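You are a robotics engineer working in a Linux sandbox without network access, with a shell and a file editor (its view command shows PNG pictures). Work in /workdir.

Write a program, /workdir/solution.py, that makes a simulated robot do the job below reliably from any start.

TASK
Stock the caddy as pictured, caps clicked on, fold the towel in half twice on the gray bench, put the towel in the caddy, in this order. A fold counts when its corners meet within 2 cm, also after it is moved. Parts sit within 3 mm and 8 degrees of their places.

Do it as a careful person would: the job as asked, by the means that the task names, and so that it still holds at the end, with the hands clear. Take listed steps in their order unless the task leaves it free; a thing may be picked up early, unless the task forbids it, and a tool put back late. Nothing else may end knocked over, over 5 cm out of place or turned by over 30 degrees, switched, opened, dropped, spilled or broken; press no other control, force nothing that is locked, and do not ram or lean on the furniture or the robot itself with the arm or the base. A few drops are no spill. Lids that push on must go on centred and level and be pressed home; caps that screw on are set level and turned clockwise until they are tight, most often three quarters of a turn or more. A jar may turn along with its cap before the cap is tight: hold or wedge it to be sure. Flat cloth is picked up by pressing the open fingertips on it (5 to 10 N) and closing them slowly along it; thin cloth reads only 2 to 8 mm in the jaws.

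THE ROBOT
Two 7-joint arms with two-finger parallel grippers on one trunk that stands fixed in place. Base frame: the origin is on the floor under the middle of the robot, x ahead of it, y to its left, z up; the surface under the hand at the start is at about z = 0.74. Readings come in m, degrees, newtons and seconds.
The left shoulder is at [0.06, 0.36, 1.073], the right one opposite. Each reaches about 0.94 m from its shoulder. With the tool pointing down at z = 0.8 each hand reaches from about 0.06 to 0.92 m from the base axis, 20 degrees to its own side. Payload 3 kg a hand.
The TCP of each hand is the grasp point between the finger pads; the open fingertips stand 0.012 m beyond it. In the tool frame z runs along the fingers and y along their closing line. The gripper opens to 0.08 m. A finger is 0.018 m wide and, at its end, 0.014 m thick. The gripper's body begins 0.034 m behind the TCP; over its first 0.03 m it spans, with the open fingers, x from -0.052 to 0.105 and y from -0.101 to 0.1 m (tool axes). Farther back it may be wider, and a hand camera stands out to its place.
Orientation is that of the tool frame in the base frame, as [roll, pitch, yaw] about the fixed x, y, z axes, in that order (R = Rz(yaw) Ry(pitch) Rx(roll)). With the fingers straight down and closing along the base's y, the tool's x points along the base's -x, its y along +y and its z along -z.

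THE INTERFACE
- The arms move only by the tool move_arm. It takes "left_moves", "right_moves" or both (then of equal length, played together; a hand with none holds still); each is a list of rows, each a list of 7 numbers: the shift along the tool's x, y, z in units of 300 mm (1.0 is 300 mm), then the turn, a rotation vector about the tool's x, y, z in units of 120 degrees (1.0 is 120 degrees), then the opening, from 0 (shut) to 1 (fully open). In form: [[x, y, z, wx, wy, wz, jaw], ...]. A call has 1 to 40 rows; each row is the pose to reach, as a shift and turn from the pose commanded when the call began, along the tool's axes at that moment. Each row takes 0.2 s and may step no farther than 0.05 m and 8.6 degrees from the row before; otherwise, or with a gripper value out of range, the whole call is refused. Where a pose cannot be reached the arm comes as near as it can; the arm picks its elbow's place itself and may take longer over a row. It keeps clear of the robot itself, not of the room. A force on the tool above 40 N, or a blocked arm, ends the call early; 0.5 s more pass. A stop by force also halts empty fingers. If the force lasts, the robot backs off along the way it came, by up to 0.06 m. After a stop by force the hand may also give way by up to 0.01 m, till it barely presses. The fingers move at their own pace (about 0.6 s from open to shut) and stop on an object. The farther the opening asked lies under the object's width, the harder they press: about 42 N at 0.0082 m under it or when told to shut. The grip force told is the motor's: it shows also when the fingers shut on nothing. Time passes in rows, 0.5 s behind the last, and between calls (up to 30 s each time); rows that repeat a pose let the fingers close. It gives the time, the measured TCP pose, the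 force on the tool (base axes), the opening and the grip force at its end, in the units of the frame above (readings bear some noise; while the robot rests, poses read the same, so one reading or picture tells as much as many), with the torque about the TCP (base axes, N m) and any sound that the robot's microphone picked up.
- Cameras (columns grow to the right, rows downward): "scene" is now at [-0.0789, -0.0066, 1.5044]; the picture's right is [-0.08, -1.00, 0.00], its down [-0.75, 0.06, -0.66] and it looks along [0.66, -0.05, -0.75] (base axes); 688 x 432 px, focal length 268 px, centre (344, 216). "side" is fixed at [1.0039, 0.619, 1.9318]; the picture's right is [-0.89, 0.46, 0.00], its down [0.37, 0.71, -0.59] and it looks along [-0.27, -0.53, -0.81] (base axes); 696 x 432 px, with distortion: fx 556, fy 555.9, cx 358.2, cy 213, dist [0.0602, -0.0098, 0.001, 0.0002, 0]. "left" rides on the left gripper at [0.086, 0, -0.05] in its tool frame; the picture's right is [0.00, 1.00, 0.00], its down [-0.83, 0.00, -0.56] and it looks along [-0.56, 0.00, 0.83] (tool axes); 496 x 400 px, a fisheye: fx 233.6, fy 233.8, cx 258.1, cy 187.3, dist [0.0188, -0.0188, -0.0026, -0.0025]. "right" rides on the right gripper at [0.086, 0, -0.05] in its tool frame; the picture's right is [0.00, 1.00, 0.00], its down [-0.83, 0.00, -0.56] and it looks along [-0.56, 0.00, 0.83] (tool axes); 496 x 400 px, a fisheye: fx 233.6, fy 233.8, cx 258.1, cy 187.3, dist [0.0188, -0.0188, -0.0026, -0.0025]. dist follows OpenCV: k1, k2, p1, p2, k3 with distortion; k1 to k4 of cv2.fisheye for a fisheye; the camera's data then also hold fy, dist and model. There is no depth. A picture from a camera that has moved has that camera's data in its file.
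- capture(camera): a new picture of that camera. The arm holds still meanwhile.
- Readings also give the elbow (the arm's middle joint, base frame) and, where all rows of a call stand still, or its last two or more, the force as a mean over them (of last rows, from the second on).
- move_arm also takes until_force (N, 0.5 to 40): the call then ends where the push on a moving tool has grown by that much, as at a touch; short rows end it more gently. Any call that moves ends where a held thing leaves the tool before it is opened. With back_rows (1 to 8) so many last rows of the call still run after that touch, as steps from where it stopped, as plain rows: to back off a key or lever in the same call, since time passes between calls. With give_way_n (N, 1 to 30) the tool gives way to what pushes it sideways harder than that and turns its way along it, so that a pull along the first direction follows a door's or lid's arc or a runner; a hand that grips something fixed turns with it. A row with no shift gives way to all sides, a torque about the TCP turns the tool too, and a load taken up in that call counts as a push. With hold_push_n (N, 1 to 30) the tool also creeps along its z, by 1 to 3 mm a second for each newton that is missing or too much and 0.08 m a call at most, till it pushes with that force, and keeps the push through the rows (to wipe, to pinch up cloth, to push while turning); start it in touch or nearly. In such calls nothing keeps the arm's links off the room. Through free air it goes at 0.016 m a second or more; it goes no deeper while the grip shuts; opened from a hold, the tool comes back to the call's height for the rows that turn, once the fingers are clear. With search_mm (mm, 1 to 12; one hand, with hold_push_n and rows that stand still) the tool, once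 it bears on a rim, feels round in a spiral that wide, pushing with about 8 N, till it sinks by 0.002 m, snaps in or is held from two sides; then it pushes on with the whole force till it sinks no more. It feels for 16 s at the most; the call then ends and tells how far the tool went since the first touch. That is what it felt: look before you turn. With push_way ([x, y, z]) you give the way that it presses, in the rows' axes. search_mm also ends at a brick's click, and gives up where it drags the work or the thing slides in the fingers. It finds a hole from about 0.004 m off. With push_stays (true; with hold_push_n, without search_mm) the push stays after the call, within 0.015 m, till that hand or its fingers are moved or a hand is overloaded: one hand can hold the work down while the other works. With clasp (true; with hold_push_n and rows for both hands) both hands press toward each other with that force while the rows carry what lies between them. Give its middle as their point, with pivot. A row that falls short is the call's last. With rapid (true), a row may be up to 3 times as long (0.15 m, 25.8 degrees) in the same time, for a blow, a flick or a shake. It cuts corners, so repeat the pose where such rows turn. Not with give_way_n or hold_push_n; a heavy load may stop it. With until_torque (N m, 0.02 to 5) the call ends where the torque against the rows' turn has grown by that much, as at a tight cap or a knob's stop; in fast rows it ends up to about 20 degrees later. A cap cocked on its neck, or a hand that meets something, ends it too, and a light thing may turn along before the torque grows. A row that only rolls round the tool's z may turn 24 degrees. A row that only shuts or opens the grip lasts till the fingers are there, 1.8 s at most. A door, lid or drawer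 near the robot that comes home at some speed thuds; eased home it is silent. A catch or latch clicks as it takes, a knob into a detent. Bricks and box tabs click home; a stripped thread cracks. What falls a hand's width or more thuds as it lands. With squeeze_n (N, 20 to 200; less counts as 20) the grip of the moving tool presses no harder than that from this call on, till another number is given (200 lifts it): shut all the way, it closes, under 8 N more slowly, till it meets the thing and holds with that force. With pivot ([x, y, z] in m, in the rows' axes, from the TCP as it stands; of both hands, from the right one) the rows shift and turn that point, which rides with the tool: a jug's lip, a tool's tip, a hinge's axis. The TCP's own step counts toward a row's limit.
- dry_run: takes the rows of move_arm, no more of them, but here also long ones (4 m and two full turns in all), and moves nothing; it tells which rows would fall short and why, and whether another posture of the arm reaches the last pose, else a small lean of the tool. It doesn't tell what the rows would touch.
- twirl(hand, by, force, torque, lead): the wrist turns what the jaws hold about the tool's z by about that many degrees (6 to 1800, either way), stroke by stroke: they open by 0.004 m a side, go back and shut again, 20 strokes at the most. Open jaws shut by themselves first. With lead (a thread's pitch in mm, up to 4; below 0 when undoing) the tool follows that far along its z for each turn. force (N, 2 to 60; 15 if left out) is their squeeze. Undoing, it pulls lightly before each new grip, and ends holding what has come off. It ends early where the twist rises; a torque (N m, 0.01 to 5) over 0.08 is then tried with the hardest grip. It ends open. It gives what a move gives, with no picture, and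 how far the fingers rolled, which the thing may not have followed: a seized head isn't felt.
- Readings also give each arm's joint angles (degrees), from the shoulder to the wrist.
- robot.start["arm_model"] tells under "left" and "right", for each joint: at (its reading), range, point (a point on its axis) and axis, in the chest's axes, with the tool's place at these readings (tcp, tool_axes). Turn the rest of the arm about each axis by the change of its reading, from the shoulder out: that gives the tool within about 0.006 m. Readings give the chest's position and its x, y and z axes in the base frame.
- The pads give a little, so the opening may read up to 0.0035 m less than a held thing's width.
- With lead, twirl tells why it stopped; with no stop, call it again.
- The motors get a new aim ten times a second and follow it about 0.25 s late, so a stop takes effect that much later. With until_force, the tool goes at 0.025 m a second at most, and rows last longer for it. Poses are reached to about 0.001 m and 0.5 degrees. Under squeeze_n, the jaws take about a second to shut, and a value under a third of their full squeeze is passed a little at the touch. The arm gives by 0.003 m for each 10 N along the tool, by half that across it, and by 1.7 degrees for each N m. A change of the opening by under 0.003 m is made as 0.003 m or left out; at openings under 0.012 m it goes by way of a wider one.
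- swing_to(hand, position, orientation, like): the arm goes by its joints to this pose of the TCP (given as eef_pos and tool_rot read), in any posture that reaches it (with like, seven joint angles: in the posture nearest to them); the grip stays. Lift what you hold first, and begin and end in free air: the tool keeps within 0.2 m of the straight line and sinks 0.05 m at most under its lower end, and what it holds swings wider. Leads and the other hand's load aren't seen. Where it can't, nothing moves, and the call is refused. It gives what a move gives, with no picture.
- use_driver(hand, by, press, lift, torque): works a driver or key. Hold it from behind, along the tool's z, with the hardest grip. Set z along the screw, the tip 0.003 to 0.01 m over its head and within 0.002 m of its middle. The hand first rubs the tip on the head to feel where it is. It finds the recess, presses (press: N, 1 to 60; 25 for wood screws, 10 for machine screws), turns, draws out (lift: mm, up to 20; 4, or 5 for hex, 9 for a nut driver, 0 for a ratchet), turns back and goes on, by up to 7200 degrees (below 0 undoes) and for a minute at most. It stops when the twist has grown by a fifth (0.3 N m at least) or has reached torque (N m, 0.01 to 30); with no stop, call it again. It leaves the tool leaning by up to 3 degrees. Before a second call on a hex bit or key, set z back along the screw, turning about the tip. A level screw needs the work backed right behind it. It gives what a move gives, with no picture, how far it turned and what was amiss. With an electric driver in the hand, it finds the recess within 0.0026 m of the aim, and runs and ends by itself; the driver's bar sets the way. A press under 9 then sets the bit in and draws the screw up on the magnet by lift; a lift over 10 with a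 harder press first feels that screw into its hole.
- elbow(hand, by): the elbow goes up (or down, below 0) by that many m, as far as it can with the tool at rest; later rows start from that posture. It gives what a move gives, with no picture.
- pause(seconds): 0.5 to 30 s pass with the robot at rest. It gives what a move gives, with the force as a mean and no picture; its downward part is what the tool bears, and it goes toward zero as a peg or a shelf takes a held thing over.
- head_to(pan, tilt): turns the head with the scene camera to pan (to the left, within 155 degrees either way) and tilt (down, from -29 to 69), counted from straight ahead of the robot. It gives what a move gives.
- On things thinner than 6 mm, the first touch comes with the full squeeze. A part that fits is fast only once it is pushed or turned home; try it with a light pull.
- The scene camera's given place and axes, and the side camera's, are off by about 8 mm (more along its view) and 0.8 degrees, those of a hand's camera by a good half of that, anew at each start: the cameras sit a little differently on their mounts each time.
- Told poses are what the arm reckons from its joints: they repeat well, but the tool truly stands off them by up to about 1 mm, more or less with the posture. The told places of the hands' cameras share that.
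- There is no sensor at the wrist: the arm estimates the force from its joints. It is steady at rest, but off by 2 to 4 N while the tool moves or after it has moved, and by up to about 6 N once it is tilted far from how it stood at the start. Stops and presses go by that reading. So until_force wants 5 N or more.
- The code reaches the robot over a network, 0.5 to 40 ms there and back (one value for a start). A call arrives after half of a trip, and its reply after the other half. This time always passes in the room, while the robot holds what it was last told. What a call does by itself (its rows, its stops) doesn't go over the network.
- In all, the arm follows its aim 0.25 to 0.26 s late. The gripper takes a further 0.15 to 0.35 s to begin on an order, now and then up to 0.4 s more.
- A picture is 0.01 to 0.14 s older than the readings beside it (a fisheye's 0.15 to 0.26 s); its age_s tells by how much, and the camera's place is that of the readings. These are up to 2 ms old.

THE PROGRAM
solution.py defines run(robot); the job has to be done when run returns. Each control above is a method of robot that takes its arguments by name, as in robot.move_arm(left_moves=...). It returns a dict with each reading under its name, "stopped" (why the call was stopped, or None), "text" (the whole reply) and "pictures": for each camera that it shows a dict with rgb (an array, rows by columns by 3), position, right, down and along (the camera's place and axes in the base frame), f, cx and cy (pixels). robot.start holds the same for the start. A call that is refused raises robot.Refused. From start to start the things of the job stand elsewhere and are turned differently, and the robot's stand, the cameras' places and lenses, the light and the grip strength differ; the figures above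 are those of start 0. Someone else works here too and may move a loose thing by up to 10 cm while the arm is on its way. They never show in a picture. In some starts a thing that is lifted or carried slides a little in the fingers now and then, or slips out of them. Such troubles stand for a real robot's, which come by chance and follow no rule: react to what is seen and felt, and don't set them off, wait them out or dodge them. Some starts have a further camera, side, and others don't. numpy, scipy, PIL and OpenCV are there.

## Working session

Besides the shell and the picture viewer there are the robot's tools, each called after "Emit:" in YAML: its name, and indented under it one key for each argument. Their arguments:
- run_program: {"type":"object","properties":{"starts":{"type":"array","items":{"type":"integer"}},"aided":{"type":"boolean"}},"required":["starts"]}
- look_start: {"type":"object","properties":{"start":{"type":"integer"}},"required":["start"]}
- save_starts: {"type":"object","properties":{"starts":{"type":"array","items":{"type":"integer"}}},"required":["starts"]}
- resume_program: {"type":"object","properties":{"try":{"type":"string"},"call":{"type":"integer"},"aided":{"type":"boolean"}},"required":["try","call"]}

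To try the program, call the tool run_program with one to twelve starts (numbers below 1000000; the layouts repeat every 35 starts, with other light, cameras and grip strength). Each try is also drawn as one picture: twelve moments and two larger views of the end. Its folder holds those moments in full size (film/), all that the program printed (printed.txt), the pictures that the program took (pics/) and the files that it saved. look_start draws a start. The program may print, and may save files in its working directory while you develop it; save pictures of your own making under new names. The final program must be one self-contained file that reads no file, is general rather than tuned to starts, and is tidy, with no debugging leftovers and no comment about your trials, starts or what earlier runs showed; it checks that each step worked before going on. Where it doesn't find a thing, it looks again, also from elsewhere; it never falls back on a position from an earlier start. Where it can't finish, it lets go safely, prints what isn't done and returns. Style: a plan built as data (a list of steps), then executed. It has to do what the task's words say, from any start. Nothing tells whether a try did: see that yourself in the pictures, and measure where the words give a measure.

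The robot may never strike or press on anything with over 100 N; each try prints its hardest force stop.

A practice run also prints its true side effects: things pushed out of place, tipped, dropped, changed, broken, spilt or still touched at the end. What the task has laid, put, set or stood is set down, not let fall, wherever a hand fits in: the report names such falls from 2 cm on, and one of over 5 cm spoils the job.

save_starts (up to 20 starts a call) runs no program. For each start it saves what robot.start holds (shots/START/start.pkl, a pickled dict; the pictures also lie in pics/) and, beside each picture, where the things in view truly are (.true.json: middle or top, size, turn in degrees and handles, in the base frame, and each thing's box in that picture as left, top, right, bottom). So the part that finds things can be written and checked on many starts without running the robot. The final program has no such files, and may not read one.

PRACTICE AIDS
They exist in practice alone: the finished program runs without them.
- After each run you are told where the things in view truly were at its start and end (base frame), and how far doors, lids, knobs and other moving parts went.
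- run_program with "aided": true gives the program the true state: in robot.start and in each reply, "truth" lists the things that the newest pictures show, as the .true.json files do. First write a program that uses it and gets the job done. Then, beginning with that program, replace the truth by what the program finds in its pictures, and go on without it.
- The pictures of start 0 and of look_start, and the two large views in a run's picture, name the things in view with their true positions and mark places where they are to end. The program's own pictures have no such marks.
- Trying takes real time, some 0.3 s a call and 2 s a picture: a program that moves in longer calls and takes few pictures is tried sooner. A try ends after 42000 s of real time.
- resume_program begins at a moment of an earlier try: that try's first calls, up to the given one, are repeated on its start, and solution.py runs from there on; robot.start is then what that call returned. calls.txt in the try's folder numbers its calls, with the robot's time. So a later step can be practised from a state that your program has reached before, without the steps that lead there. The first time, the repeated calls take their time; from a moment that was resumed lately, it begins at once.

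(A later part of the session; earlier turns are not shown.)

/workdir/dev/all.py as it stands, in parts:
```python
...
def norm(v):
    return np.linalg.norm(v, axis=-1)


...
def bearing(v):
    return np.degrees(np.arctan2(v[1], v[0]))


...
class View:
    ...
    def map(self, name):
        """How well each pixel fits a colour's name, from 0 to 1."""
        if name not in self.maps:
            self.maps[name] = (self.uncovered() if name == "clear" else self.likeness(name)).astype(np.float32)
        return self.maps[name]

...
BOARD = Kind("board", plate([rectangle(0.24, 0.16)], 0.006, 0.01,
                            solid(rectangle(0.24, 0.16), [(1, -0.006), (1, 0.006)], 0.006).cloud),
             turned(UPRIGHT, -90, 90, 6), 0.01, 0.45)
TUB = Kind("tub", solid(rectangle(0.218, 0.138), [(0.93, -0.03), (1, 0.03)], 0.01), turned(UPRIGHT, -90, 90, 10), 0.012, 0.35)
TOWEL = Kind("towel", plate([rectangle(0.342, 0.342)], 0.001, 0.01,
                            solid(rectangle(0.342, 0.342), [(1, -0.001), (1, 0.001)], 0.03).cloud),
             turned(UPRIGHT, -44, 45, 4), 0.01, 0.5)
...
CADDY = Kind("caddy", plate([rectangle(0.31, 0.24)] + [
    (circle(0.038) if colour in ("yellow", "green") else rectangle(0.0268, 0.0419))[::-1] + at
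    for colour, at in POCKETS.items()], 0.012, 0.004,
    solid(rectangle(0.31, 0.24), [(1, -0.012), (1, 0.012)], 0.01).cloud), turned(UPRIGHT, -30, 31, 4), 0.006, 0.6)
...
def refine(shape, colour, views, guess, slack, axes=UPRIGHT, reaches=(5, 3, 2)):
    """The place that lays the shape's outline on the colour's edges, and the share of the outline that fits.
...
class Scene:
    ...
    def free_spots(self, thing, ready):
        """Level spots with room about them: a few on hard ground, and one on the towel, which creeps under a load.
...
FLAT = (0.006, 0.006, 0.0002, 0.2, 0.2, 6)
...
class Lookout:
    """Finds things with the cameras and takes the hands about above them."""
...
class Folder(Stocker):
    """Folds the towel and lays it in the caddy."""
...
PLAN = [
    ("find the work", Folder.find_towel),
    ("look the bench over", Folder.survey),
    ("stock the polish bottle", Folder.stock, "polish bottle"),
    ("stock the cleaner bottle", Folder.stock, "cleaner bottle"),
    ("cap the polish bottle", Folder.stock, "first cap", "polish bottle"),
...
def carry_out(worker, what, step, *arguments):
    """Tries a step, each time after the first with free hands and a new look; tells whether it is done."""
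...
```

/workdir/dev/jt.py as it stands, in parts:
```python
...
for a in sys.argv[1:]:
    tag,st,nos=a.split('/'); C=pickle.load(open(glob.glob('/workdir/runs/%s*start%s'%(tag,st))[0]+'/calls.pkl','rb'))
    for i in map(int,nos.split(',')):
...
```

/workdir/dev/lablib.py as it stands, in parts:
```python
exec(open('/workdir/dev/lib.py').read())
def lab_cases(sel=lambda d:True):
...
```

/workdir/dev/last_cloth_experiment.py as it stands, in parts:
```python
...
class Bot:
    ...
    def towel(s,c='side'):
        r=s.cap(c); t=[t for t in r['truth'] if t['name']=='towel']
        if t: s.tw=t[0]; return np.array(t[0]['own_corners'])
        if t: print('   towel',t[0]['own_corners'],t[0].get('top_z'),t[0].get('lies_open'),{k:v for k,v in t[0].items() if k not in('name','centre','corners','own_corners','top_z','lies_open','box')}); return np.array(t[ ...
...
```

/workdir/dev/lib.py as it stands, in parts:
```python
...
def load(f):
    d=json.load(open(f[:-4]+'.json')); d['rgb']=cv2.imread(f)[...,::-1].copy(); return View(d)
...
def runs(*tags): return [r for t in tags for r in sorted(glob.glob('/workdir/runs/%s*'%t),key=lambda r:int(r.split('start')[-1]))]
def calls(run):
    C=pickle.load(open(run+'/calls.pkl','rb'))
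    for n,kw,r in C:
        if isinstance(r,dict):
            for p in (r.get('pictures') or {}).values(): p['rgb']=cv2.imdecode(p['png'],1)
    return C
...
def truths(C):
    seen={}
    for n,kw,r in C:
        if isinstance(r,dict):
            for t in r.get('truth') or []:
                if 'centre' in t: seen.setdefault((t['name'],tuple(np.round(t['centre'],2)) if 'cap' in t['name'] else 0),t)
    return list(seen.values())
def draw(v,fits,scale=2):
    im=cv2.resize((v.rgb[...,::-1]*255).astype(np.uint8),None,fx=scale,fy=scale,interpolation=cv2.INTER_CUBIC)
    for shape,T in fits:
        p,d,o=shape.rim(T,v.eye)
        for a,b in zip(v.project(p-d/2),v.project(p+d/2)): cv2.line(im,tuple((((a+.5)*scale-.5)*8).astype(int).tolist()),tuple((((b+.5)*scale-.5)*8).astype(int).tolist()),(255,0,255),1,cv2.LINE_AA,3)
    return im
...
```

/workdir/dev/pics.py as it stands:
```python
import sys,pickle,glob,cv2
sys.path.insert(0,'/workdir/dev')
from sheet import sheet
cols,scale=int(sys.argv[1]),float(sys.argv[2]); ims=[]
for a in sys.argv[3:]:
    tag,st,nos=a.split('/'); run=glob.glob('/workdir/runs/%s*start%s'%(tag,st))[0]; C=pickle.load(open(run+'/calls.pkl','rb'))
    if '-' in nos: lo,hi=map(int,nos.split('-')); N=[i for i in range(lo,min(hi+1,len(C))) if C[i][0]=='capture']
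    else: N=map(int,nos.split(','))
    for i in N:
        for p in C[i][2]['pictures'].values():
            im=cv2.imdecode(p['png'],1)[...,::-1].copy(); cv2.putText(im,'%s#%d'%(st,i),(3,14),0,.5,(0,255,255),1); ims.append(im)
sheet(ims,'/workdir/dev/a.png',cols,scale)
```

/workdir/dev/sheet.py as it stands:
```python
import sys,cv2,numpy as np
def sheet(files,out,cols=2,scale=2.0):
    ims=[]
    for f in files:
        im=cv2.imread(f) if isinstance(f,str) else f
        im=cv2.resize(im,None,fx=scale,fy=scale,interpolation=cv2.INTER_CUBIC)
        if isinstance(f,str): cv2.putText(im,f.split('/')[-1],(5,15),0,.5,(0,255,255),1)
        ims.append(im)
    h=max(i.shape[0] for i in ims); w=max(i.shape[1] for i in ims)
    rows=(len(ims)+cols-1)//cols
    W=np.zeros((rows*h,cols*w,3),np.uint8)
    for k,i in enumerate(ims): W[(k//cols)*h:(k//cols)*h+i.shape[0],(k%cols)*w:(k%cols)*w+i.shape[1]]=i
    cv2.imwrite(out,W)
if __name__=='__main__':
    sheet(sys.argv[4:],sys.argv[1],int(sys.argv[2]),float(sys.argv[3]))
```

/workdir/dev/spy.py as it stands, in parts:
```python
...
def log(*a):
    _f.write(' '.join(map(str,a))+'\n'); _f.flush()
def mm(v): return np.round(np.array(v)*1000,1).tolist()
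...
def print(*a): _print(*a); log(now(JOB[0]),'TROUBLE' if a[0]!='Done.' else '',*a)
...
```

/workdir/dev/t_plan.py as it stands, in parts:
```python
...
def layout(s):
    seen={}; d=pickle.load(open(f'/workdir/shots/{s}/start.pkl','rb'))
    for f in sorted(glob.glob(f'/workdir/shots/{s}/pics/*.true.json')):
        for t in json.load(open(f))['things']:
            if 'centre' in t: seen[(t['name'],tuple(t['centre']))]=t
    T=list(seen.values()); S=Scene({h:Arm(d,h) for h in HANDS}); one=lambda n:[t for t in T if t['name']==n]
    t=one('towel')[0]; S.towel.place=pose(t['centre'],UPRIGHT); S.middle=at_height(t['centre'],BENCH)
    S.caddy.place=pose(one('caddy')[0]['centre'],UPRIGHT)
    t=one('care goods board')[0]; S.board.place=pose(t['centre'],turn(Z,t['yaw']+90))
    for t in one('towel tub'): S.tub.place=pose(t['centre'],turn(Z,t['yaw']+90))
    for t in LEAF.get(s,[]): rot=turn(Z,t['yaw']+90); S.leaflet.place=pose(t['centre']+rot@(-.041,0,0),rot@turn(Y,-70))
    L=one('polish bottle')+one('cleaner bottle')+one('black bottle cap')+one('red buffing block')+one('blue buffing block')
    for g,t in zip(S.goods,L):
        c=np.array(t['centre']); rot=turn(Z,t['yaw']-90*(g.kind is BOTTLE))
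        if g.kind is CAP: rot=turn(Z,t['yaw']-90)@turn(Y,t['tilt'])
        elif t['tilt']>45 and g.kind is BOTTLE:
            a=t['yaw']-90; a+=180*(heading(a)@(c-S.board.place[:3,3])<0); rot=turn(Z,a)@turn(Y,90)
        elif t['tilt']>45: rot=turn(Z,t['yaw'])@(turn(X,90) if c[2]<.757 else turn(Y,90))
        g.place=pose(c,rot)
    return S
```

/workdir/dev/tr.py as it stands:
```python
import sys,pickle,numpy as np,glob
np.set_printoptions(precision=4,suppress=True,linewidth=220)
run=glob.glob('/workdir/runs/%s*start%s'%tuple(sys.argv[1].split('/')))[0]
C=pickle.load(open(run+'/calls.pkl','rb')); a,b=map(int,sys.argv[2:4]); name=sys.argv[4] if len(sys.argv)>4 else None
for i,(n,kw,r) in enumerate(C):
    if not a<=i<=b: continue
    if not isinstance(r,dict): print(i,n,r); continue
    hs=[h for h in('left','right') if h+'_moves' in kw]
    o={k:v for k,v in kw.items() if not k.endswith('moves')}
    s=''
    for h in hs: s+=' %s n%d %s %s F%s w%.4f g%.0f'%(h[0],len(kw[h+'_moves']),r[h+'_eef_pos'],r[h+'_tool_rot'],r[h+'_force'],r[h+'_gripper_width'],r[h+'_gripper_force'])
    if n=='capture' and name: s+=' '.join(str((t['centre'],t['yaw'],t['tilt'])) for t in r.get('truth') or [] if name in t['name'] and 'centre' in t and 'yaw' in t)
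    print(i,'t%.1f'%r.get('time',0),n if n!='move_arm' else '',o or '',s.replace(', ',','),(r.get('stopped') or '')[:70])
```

```bash
cd /workdir/dev; python - <<'E'
import pickle,glob,numpy as np,re
n=0
for run in sorted(glob.glob('/workdir/runs/04[5-7]*')+glob.glob('/workdir/runs/05[01]*')):
    try: C=pickle.load(open(run+'/calls.pkl','rb'))
    except Exception: continue
    L=open(run+'/log.txt').read().split('\n'); n+=sum('LAST' in l for l in L)
    for i,(nm,kw,r) in enumerate(C):
        if 'search_mm' in kw and isinstance(r,dict):
            plan=[l for l in L if 'LAST' in l and int(l.split()[0][1:])<i][-1].split()
            g=[l.strip() for l in L if ' grip q' in l and int(l.split()[0][1:])<i][-1]
            went=re.search(r'first touch: (\[[^\]]*\])',r['text'])
            print(run[-11:],i,plan[3],'row',re.search(r'row (\d+)',C[i-1][2]['stopped'] or 'row 0')[1],(np.array(eval(went[1]))*1000).round(1) if went else '',(r['stopped'] or '')[30:75],'|',g[10:70])
print(n)
E
```

```text
/046_start2 167 red row 6 [-0.1 -0.1 -0.2]  | q0.80 d[-0.9,0.1,0.0] 2.9° guess e[-0.5,0.8,-0.8] t0/0 w 0.0
/046_start5 72 polish row 5 [ -2.1   0.4 -17.7]  it sank and bears again, or is held from two | 0.72 d[-1.9,-0.5,-0.8] 3.5° guess e[-0.2,0.7,-0.7] t1/2 y7 w
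/046_start5 229 red row 5 [ -0.5  -0.3 -16.6]  it sank and bears again, or is held from two | q0.74 d[-1.1,-0.6,-1.0] 4.1° guess e[-1.0,-0.8,-1.9] t0/2 w 
/046_start5 267 blue row 5 [ -0.2   0.2 -16.6]  it sank and bears again, or is held from two | q0.64 d[-0.9,0.1,0.0] 1.2° guess e[0.4,0.8,-0.4] t0/180 w 0.
/046_start6 181 second row 3 [-0.4  0.1 -8. ]  it sank and bears again, or is held from two | q0.77 d[-0.8,0.0,-0.0] 5.1° guess e[-0.9,0.2,1.7] t0/15 w 0.
/046_start6 188 second row 3 [ -1.   0. -10.]  it sank and bears again, or is held from two | q0.82 d[-1.3,0.3,0.7] 4.5° guess e[-0.8,-0.4,1.6] t0/13 w 0.
/046_start6 227 blue row 5 [  0.3   0.  -16.8]  it sank and bears again, or is held from two | q0.80 d[-2.1,-0.6,0.1] 1.5° guess e[-0.1,0.5,-1.0] t0/0 w 0.
/046_start7 114 cleaner row 4 [ -0.2   2.3 -16.8]  it sank and bears again, or is held from two | q0.63 d[0.8,0.3,-1.1] 5.5° guess e[0.7,2.5,-0.5] t0/3 y1 w 0
047_start22 57 polish row 4 [  0.7  -1.1 -17.7]  it sank and bears again, or is held from two | 0.85 d[-1.1,0.0,-0.7] 2.4° guess e[1.3,-0.2,-0.1] t0/1 y-3 w
047_start22 185 red row 5 [ -0.4  -0.2 -16.5]  it sank and bears again, or is held from two | q0.73 d[-1.6,0.2,-0.5] 0.2° guess e[-0.5,0.3,-0.5] t0/0 w 0.
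047_start31 224 blue row 6 [ -1.    0.3 -16.8]  it sank and bears again, or is held from two | q0.72 d[-0.6,-0.1,-1.1] 1.4° guess e[0.3,1.1,-1.3] t1/1 w 0.
/047_start7 482 second row 3 [-0.7  0.1  0. ]  | q0.52 d[2.1,0.0,-1.7] 6.1° guess e[0.9,2.0,0.6] t0/116 w 0.0
/047_start7 489 second row 3 [-0.2  0.2  0. ]  | q0.76 d[2.4,-0.9,-0.6] 10.3° guess e[3.5,5.2,-1.6] t0/113 w 
/047_start9 68 polish row 5 [  0.   -0.7 -17.4]  it sank and bears again, or is held from two | 0.72 d[-1.4,-0.5,-0.5] 2.8° guess e[-1.0,0.1,-0.6] t0/3 y2 w
/047_start9 131 cleaner row 4 [  0.5   0.8 -17.2]  it sank and bears again, or is held from two | q0.74 d[-1.1,0.5,0.0] 3.8° guess e[0.5,0.6,-0.9] t0/2 y0 w 0
050_start12 90 polish row 4 [-0.6  1.5 -1. ]  | 0.87 d[-0.3,-0.0,0.1] 2.1° guess e[2.6,-0.9,0.2] t0/0 y3 w 0
050_start14 173 red row 6 [ -0.7   0.4 -16.9]  it sank and bears again, or is held from two | q0.74 d[-0.5,-0.2,-1.5] 0.4° guess e[0.7,0.9,-0.8] t0/0 w 0.
050_start14 194 blue row 10 [ 0.3 -0.7 -0.2]  | q0.75 d[-1.1,0.0,-0.6] 2.6° guess e[-0.0,0.5,-0.6] t0/1 w 0.
050_start16 256 blue row 5 [ -0.1  -0.3 -16.4]  it sank and bears again, or is held from two | q0.78 d[-0.9,0.1,-1.6] 0.7° guess e[-0.2,0.6,-0.5] t0/0 w 0.
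050_start17 83 cleaner row 3 [  1.4   2.4 -17.7]  it sank and bears again, or is held from two | 0.70 d[-4.8,0.0,0.3] 1.7° guess e[-1.0,0.3,1.0] t0/1 y1 w 0.
050_start18 150 cleaner row 6 [ 3.6 -4.3 -1.2]  | q0.72 d[2.5,-0.5,-0.1] 4.4° guess e[3.5,-2.9,-1.7] t0/4 y-1 
050_start23 207 blue row 5 [ -0.7   1.7 -17.9]  it sank and bears again, or is held from two | q0.70 d[0.4,-0.1,-0.6] 0.5° guess e[0.8,0.6,-0.5] t0/1 w 0.0
050_start24 227 blue row 5 [  0.8   0.6 -16.5]  it sank and bears again, or is held from two | q0.78 d[-1.3,0.3,-1.1] 2.5° guess e[0.6,0.9,-0.8] t0/0 w 0.0
050_start26 212 blue row 5 [ -1.2   0.4 -16.6]  it sank and bears again, or is held from two | q0.86 d[-1.0,0.1,0.1] 2.5° guess e[0.3,0.0,-0.7] t0/0 w 0.02
050_start27 197 red row 5 [  0.8   0.  -16.8]  it sank and bears again, or is held from two | q0.78 d[-1.3,0.1,-1.2] 0.8° guess e[0.1,-0.5,-1.1] t0/179 w 
/050_start3 328 red row 6 [0.  0.  0.1]  | q0.70 d[-1.4,0.2,-0.8] 1.4° guess e[1.0,1.2,-0.5] t1/1 w 0.0
/050_start8 188 red row 5 [ -1.    0.4 -16.9]  it sank and bears again, or is held from two | q0.64 d[0.5,-0.4,-0.5] 2.4° guess e[-0.7,1.1,-0.3] t1/1 w 0.
051_start18 111 cleaner row 5 [ -1.7  -0.1 -16.9]  it sank and bears again, or is held from two | q0.79 d[-3.7,-0.5,0.9] 0.8° guess e[0.1,0.0,0.4] t1/3 y8 w 0
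051_start18 281 red row 6 [0.7 2.  0.1]  the force on the tool passed its limit at 48 | q0.87 d[-1.1,0.3,-1.1] 0.5° guess e[0.3,0.4,-1.1] t1/0 w 0.0
051_start21 84 cleaner row 4 [-2.1  1.2 -2.1]  the force on the tool passed its limit at 55 | 0.69 d[-4.1,0.6,-1.0] 3.6° guess e[0.8,0.4,0.1] t1/0 y-1 w 0
051_start21 165 second row 3 [ 1.8 -3.2 -1.6]  | q0.59 d[3.0,-0.1,-3.7] 10.2° guess e[0.1,-0.0,0.0] t0/0 w 0.
051_start21 268 red row 9 [-5.8 -1.4 -5.3]  | q0.79 d[0.1,-0.5,-0.1] 0.7° guess e[0.2,2.6,1.7] t1/172 w 0.
051_start29 311 red row 6 [ 0.  -0.4 -0.1]  | q0.72 d[-1.3,0.1,-1.1] 0.6° guess e[-0.4,0.0,-1.0] t0/179 w 
051_start29 332 blue row 5 [ 0.  -0.2 -0.1]  | q0.69 d[-1.4,0.4,-0.3] 0.6° guess e[-0.3,0.7,0.0] t1/0 w 0.0
051_start32 225 red row 4 [ -1.2   1.7 -17.4]  it sank and bears again, or is held from two | q0.74 d[-1.5,0.1,0.3] 0.1° guess e[0.5,0.4,1.0] t0/1 w 0.024
051_start32 249 blue row 5 [  0.4   0.2 -16.7]  it sank and bears again, or is held from two | q0.74 d[-1.6,0.3,-1.0] 0.4° guess e[0.7,-0.3,-0.6] t1/0 w 0.
/051_start7 363 red row 5 [0.2 0.2 0. ]  | q0.81 d[-1.8,-0.4,-0.4] 0.3° guess e[-0.4,-0.4,-0.2] t1/1 w 
/051_start8 90 polish row 5 [ -1.8   2.3 -16.9]  it sank and bears again, or is held from two | 0.61 d[-2.9,-0.1,0.1] 1.6° guess e[1.3,-0.3,-0.6] t0/2 y3 w 
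/051_start8 119 cleaner row 5 [-3.4  0.8 -1.5]  the force on the tool passed its limit at 48 | q0.59 d[0.7,-0.2,-0.2] 0.1° guess e[1.8,-2.4,-0.2] t0/2 y-3 
/051_start8 296 blue row 5 [ -1.1   0.9 -17. ]  it sank and bears again, or is held from two | q0.71 d[-1.1,-0.2,-0.5] 1.9° guess e[0.2,0.1,-1.3] t1/180 w 
/051_start9 110 cleaner row 3 [ -0.1   0.  -17.3]  it sank and bears again, or is held from two | q0.75 d[-1.7,0.3,1.3] 4.3° guess e[0.4,0.4,1.1] t0/2 y-1 w 0
195
```

```bash
cd /workdir/dev; python - <<'E'
import pickle,numpy as np
C=pickle.load(open('/workdir/runs/051_start7/calls.pkl','rb')); last=None
for i,(n,kw,r) in enumerate(C):
    if isinstance(r,dict):
        for t in r.get('truth') or []:
            if t['name']=='towel':
                c=np.array(t['own_corners'])
                if last is None or abs(c-last).max()>.004: print(i,n,(c*1000).round().astype(int).tolist()); last=c
E
python tr.py 051/7 56 66 polish| cut -c1-170;  python tr.py 051/7 94 104 polish| cut -c1-170; python tr.py 051/7 122 126 polish| cut -c1-170; python tr.py 051/7 157 167 polish| cut -c1-170
```

```text
0 start [[443, 59, 741], [442, -283, 741], [783, -293, 741], [784, 50, 741]]
299 move_arm [[412, 44, 741], [446, -295, 741], [786, -266, 741], [742, 75, 741]]
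300 move_arm [[385, 35, 741], [456, -300, 741], [785, -217, 741], [665, 105, 741]]
313 move_arm [[385, 35, 741], [456, -300, 741], [786, -218, 741], [671, 104, 741]]
56 t0.0 capture {'camera': 'right'} ([0.601,0.17,0.796],-94.0,0) 
57 t95.7    r n2 [0.6011,0.1698,0.8728] [-179.9,-0.3,-96.6] F[-0.7,-2.6,3.4] w0.0580 g0 
58 t98.8  {'until_force': 9}  r n3 [0.6004,0.1698,0.8071] [-179.9,-0.2,-97.1] F[0.0,-1.0,0.9] w0.0580 g0 
59 t100.5  {'squeeze_n': 30}  r n3 [0.601,0.1694,0.808] [-179.8,-0.2,-96.7] F[-0.8,-0.8,0.5] w0.0345 g31 
60 t101.6    r n3 [0.6008,0.1683,0.8273] [-179.9,-0.2,-96.8] F[-2.2,-1.5,0.4] w0.0345 g31 
61 t103.0    r n18 [0.5822,0.086,0.89] [-179.7,-0.6,-93.4] F[1.0,-0.1,0.4] w0.0000 g24 stopped in row 5 (right hand): the held thing left the tool; the comma
62 t104.0 pause {'seconds': 0.5}  
63 t0.0 capture {'camera': 'right'} ([0.647,0.214,0.77],104.0,90) 
64 t104.9    r n2 [0.5817,0.0857,0.9302] [-179.7,-0.7,-93.5] F[-0.5,-1.5,-0.3] w0.0000 g24 
65 t109.1    l n14 [0.5952,0.1796,0.9554] [-180.0,-10.2,179.9] F[0.3,-0.6,-1.2] w0.0798 g0 r n14 [0.5959,-0.1599,0.9546] [179.9,-10.0,-179.9] F[-2.5,-1.5,0.1] w0.0800 g0 
66 t110.1 pause {'seconds': 0.5}  
94 t0.0 capture {'camera': 'right'} ([0.647,0.214,0.77],104.0,90) 
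95 t151.0    r n11 [0.3788,-0.5006,1.0491] [-179.9,0.1,-119.9] F[0.3,-2.5,0.4] w0.0800 g0 
96 t157.2    l n26 [0.6651,0.247,0.8727] [164.6,14.3,10.4] F[-0.8,-1.9,-0.1] w0.0497 g0 
97 t158.2 pause {'seconds': 0.5}  
98 t0.0 capture {'camera': 'left'} ([0.647,0.214,0.77],104.0,90) 
99 t159.1    l n2 [0.6565,0.2361,0.8386] [164.8,14.8,10.0] F[-0.6,-1.5,1.2] w0.0497 g0 
100 t162.2  {'until_force': 9}  l n3 [0.6455,0.2169,0.779] [164.1,14.4,10.4] F[-0.6,-0.7,-0.1] w0.0497 g0 
101 t163.9  {'squeeze_n': 30}  l n3 [0.6444,0.2167,0.7788] [164.6,14.4,10.5] F[0.0,0.4,4.1] w0.0336 g31 
102 t165.0    l n3 [0.6448,0.2168,0.7986] [164.6,14.3,10.5] F[-0.1,-0.4,-2.1] w0.0336 g31 
103 t170.7    l n25 [0.5976,0.1612,0.823] [179.8,-75.1,80.0] F[-0.2,-0.2,0.6] w0.0336 g30 
104 t171.7 pause {'seconds': 0.5}  
122 t203.6  {'squeeze_n': 30}  r n3 [0.6008,0.1693,0.8078] [-179.9,-0.3,-94.0] F[-2.2,0.1,2.7] w0.0343 g31 
123 t204.7    r n3 [0.6009,0.1689,0.8285] [-179.9,-0.3,-94.0] F[-0.7,-1.8,-1.5] w0.0343 g31 
124 t206.3    r n18 [0.5834,0.0945,0.8889] [-179.8,-0.8,-83.3] F[-1.1,-1.4,0.4] w0.0000 g24 stopped in row 5 (right hand): the held thing left the tool; the comma
125 t207.3 pause {'seconds': 0.5}  
126 t0.0 capture {'camera': 'right'} ([0.579,0.231,0.77],-137.0,90) 
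157 t0.0 capture {'camera': 'right'} ([0.579,0.231,0.77],-137.0,90) 
158 t255.6    r n11 [0.3803,-0.5003,1.0499] [179.9,0.0,-119.9] F[0.2,-1.7,1.7] w0.0798 g0 
159 t259.7    l n11 [0.5469,0.2648,0.8632] [-180.0,20.0,133.4] F[-0.3,0.3,1.4] w0.0485 g0 
160 t260.7 pause {'seconds': 0.5}  
161 t0.0 capture {'camera': 'left'} ([0.579,0.231,0.77],-137.0,90) 
162 t262.4    l n2 [0.5565,0.2563,0.8309] [179.9,20.0,133.0] F[-1.1,-0.7,1.1] w0.0485 g0 
163 t265.5  {'until_force': 9}  l n3 [0.5709,0.238,0.7698] [179.9,20.0,132.4] F[-1.4,1.2,0.7] w0.0485 g0 
164 t267.2  {'squeeze_n': 30}  l n3 [0.5722,0.2388,0.7697] [-179.8,20.2,132.5] F[-2.9,-0.2,0.7] w0.0338 g30 
165 t268.3    l n3 [0.572,0.2392,0.7888] [-179.8,20.2,132.5] F[-0.6,0.6,-1.2] w0.0338 g30 
166 t273.8    l n25 [0.5998,0.1695,0.8385] [179.7,-69.8,60.3] F[-0.7,-0.7,0.9] w0.0338 g30 
167 t274.8 pause {'seconds': 0.5}  
```

```bash
cd /workdir/dev; python tr.py 051/7 290 304 cap | cut -c1-200; python pics.py 3 0.8 051/7/296-308
```

```text
290 t492.9  {'until_force': 9}  r n1 [0.4541,-0.0155,0.9974] [90.0,45.3,179.9] F[-2.4,-5.8,2.0] w0.0481 g0 
291 t494.6  {'squeeze_n': 200}  r n3 [0.4528,-0.0156,0.9988] [90.0,45.3,-179.8] F[-5.1,-5.2,4.0] w0.0246 g31 
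292 t496.3    l n1 [0.4524,0.0,0.9977] [-88.2,-45.1,177.2] F[-2.0,-2.1,2.5] w0.0462 g0 
293 t498.0    l n6 [0.4525,0.0994,0.9972] [-88.2,-45.1,177.3] F[-2.0,-2.8,0.8] w0.0462 g0 
294 t504.4    l n27 [0.381,0.501,1.0493] [-179.8,0.1,119.9] F[0.6,-0.3,0.9] w0.0800 g0 
295 t509.8    r n24 [0.6205,0.0484,0.7843] [179.8,-0.2,-100.3] F[1.8,-0.7,1.0] w0.0248 g31 
296 t510.8 pause {'seconds': 0.5}  
297 t0.0 capture {'camera': 'right'} ([0.48,-0.363,0.83],81.0,0) ([0.62,0.048,0.776],-177.0,1) 
298 t511.9    r n2 [0.6196,0.0502,0.7651] [-179.8,0.3,-99.8] F[-1.7,-1.3,2.2] w0.0248 g32 
299 t513.5  {'until_force': 5}  r n5 [0.6206,0.0504,0.7574] [-179.8,-0.3,-100.3] F[-1.4,-1.5,3.9] w0.0248 g31 
300 t514.6    r n1 [0.6201,0.0503,0.7567] [179.7,-0.3,-100.3] F[-1.2,-1.4,1.3] w0.0359 g0 
301 t516.1    r n5 [0.6202,0.0504,0.8265] [179.7,-0.3,-100.3] F[-0.5,-1.9,0.6] w0.0359 g0 
302 t517.8    r n5 [0.6203,0.0364,0.8802] [-179.8,5.1,-88.5] F[-0.3,0.1,1.0] w0.0796 g0 
303 t518.8 pause {'seconds': 0.5}  
304 t0.0 capture {'camera': 'right'} ([0.48,-0.363,0.83],81.0,0) ([0.62,0.049,0.749],-177.0,2) 
```

View /workdir/dev/a.png

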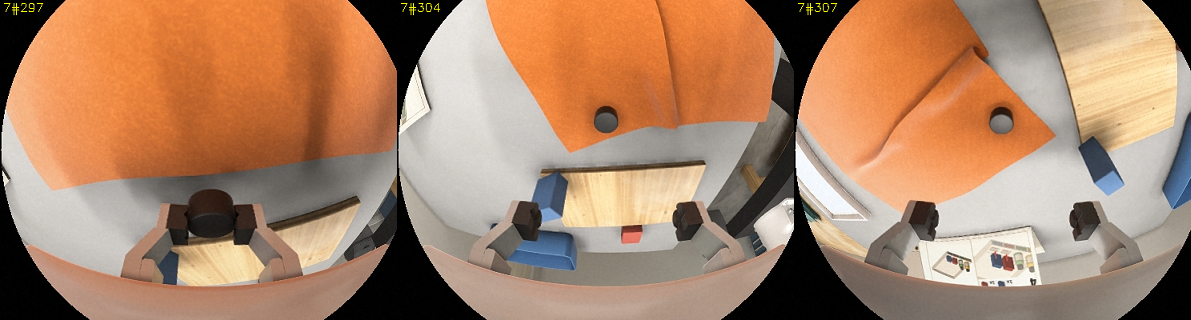

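```bash
cd /workdir/dev; ls ../runs/051_start7; cat > replay.py <<'E'
exec(open('/workdir/dev/lib.py').read())
class Stop(Exception): pass
class Replay:
    class Refused(Exception): pass
    def __init__(s,run,upto):
        s.C=pickle.load(open(glob.glob('/workdir/runs/%s*start%s'%tuple(run.split('/')))[0]+'/calls.pkl','rb')); s.i=0; s.upto=upto; s.start=s.un(s.C[0][2])
    def un(s,r):
        r=dict(r)
        if r.get('pictures'): r['pictures']={k:{**p,'rgb':cv2.imdecode(p['png'],1)} for k,p in r['pictures'].items()}
        return r
    def __getattr__(s,name):
        def f(**kw):
            s.i+=1
            if s.i>s.upto: raise Stop()
            n,k,r=s.C[s.i]
            if n!=name: print('DIVERGED',s.i,n,name); raise Stop()
            if not isinstance(r,dict): raise s.Refused(r)
            return s.un(r)
        return f
def replay(run,upto):
    r=Replay(run,upto); w=Folder(r)
    try: list(itertools.dropwhile(lambda step: carry_out(w,*step),PLAN))
    except Stop: pass
    return w,r
E
cat > t_a.py <<'E'
exec(open('/workdir/dev/replay.py').read())
w,r=replay('051/7',294); S=w.scene
print(S.middle,S.towel.place[:3,3],bearing(S.towel.place[:3,0]),w.held.goal[:3,3]); print(S.free_spots(w.held.thing,True))
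w,r=replay('051/9',10000)
E
python t_a.py; grep -n "TROUBLE" ../runs/051_start9/log.txt | head -2
```

```text
calls.pkl
calls.txt
film
film.png
log.txt
pics
printed.txt
solution.py
stock the polish bottle: the polish bottle is not in the grip
stock the polish bottle: the polish bottle is not in the grip
[ 0.64 -0.13  0.74] [ 0.64  -0.13   0.741] 0.0 [0.62  0.05  0.748]
([array([0.54, 0.05, 0.74]), array([0.52  , 0.15  , 0.7516]), array([0.62, 0.05, 0.74])], [array([ 0.52, -0.01,  0.74])])
cap the polish bottle: the first cap is not in the grip
slide it next to the caddy: the caddy is not in sight
slide it next to the caddy: the caddy is not in sight
slide it next to the caddy: the caddy is not in sight
slide it next to the caddy: the caddy is not in sight
35:#133 t227 TROUBLE cap the polish bottle: the first cap is not in the grip
97:#380 t691 TROUBLE slide it next to the caddy: the caddy is not in sight
```

```bash
cd /workdir/dev; cat > t_a.py <<'E'
exec(open('/workdir/dev/replay.py').read())
_h=hunt; L=[]
def hunt(kind,*a):
    r=_h(kind,*a)
    if kind in(TOWEL,BOARD,TUB,CADDY): L.append((kind.name,r))
    return r
Lookout.find_loose=lambda *a:(_ for _ in ()).throw(Stop())
N={'towel':'towel','board':'care goods board','tub':'towel tub','caddy':'caddy'}
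for run in runs('050','051'):
    L.clear(); w,r=replay(run.split('/')[-1].replace('_start','/'),60); T=truths([c for c in r.C[:32]]); s=''
    for n,(P,q) in L:
        t=[t for t in T if t['name']==N[n]]; c=np.mean(t[0]['own_corners'],0) if n=='towel' else np.array(t[0]['centre']) if t else None
        s+=' %s q%.2f e%s'%(n,q,'%.0f'%(norm((P[:3,3]-c)[:2])*1000) if t else '-')
    print(run[-11:],s)
E
python t_a.py
```

```text
/050_start3  towel q0.49 e9 board q0.91 e2 tub q0.54 e3 caddy q0.93 e1
/050_start8  towel q0.49 e10 board q0.91 e1 tub q0.71 e5 caddy q0.95 e0
050_start12  towel q0.46 e10 board q0.93 e2 tub q0.73 e6 caddy q0.94 e1
050_start14  towel q0.49 e10 board q0.79 e1 tub q0.62 e6 caddy q0.95 e1
050_start16  towel q0.50 e10 board q0.88 e1 tub q0.59 e2 caddy q0.98 e0
050_start17  towel q0.49 e10 board q0.85 e1 tub q0.58 e3 caddy q0.98 e1
050_start18  towel q0.49 e10 board q0.90 e0 tub q0.61 e6 caddy q0.98 e0
050_start22  towel q0.47 e10 board q0.78 e0 tub q0.71 e6 caddy q0.97 e0
050_start23  towel q0.49 e10 board q0.90 e1 tub q0.65 e5 caddy q0.88 e1
050_start24  towel q0.45 e10 board q0.89 e1 tub q0.70 e4 caddy q0.97 e1
050_start26  towel q0.43 e11 board q0.85 e1 tub q0.55 e3 caddy q0.98 e1
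050_start27  towel q0.51 e10 board q0.79 e1 tub q0.62 e6 caddy q0.96 e0
/051_start1  towel q0.44 e9 board q0.92 e1 tub q0.42 e3 caddy q0.94 e1
/051_start7  towel q0.46 e10 board q0.84 e0 tub q0.64 e5 caddy q0.93 e0
/051_start8  towel q0.49 e10 board q0.90 e2 tub q0.70 e5 caddy q0.94 e0
/051_start9  towel q0.44 e10 board q0.86 e1 tub q0.64 e7 caddy q0.95 e1
051_start18  towel q0.49 e10 board q0.91 e0 tub q0.61 e6 caddy q0.98 e0
051_start19  towel q0.48 e9 board q0.84 e1 tub q0.64 e3 caddy q0.95 e1
051_start21  towel q0.47 e10 board q0.89 e1 tub q0.71 e6 caddy q0.90 e1
051_start29  towel q0.47 e10 board q0.84 e2 tub q0.65 e5 caddy q0.96 e1
051_start30  towel q0.46 e10 board q0.85 e1 tub q0.64 e4 caddy q0.97 e0
051_start32  towel q0.49 e10 board q0.94 e1 tub q0.69 e6 caddy q0.94 e1
```

```bash
cd /workdir/dev; cat > t_b.py <<'E'
exec(open('/workdir/dev/replay.py').read())
_h=hunt; L=[]
def hunt(kind,colour,views,*a):
    r=_h(kind,colour,views,*a)
    if kind is CADDY: L.append((r,list(views)))
    return r
ims=[]
for run,upto in(('051/9',381),('051/1',10000)):
    L.clear(); w,r=replay(run,upto); K=w.scene.caddy.place
    for (P,q),V in L[1:4]:
        print(run,len(V),'q%.2f'%q,mm(P[:3,3]-K[:3,3]),'known: %.2f'%refine(CADDY.shape,'white',V,K,FLAT)[1])
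    for v in L[3][1]:
        im=draw(v,[(CADDY.shape,K)],1); im[v.map('clear')<.5]//=2; ims.append(im)
sheet(ims,'/workdir/dev/a.png',3,1.0)
E
python t_b.py 2>&1 | grep -v "^slide\|^fold\|^cap"
```

```text
051/9 3 q0.80 [-0.2, -0.3, 0.2] known: 0.80
051/9 1 q0.56 [-35.2, -0.4, -0.3] known: 0.74
051/9 2 q0.48 [-26.2, -0.3, -0.1] known: 0.77
051/1 1 q0.58 [-25.0, 0.3, -1.1] known: 0.86
051/1 2 q0.43 [-36.3, 0.3, -0.9] known: 0.90
051/1 3 q0.21 [-29.4, -130.2, -1.2] known: 0.91
```

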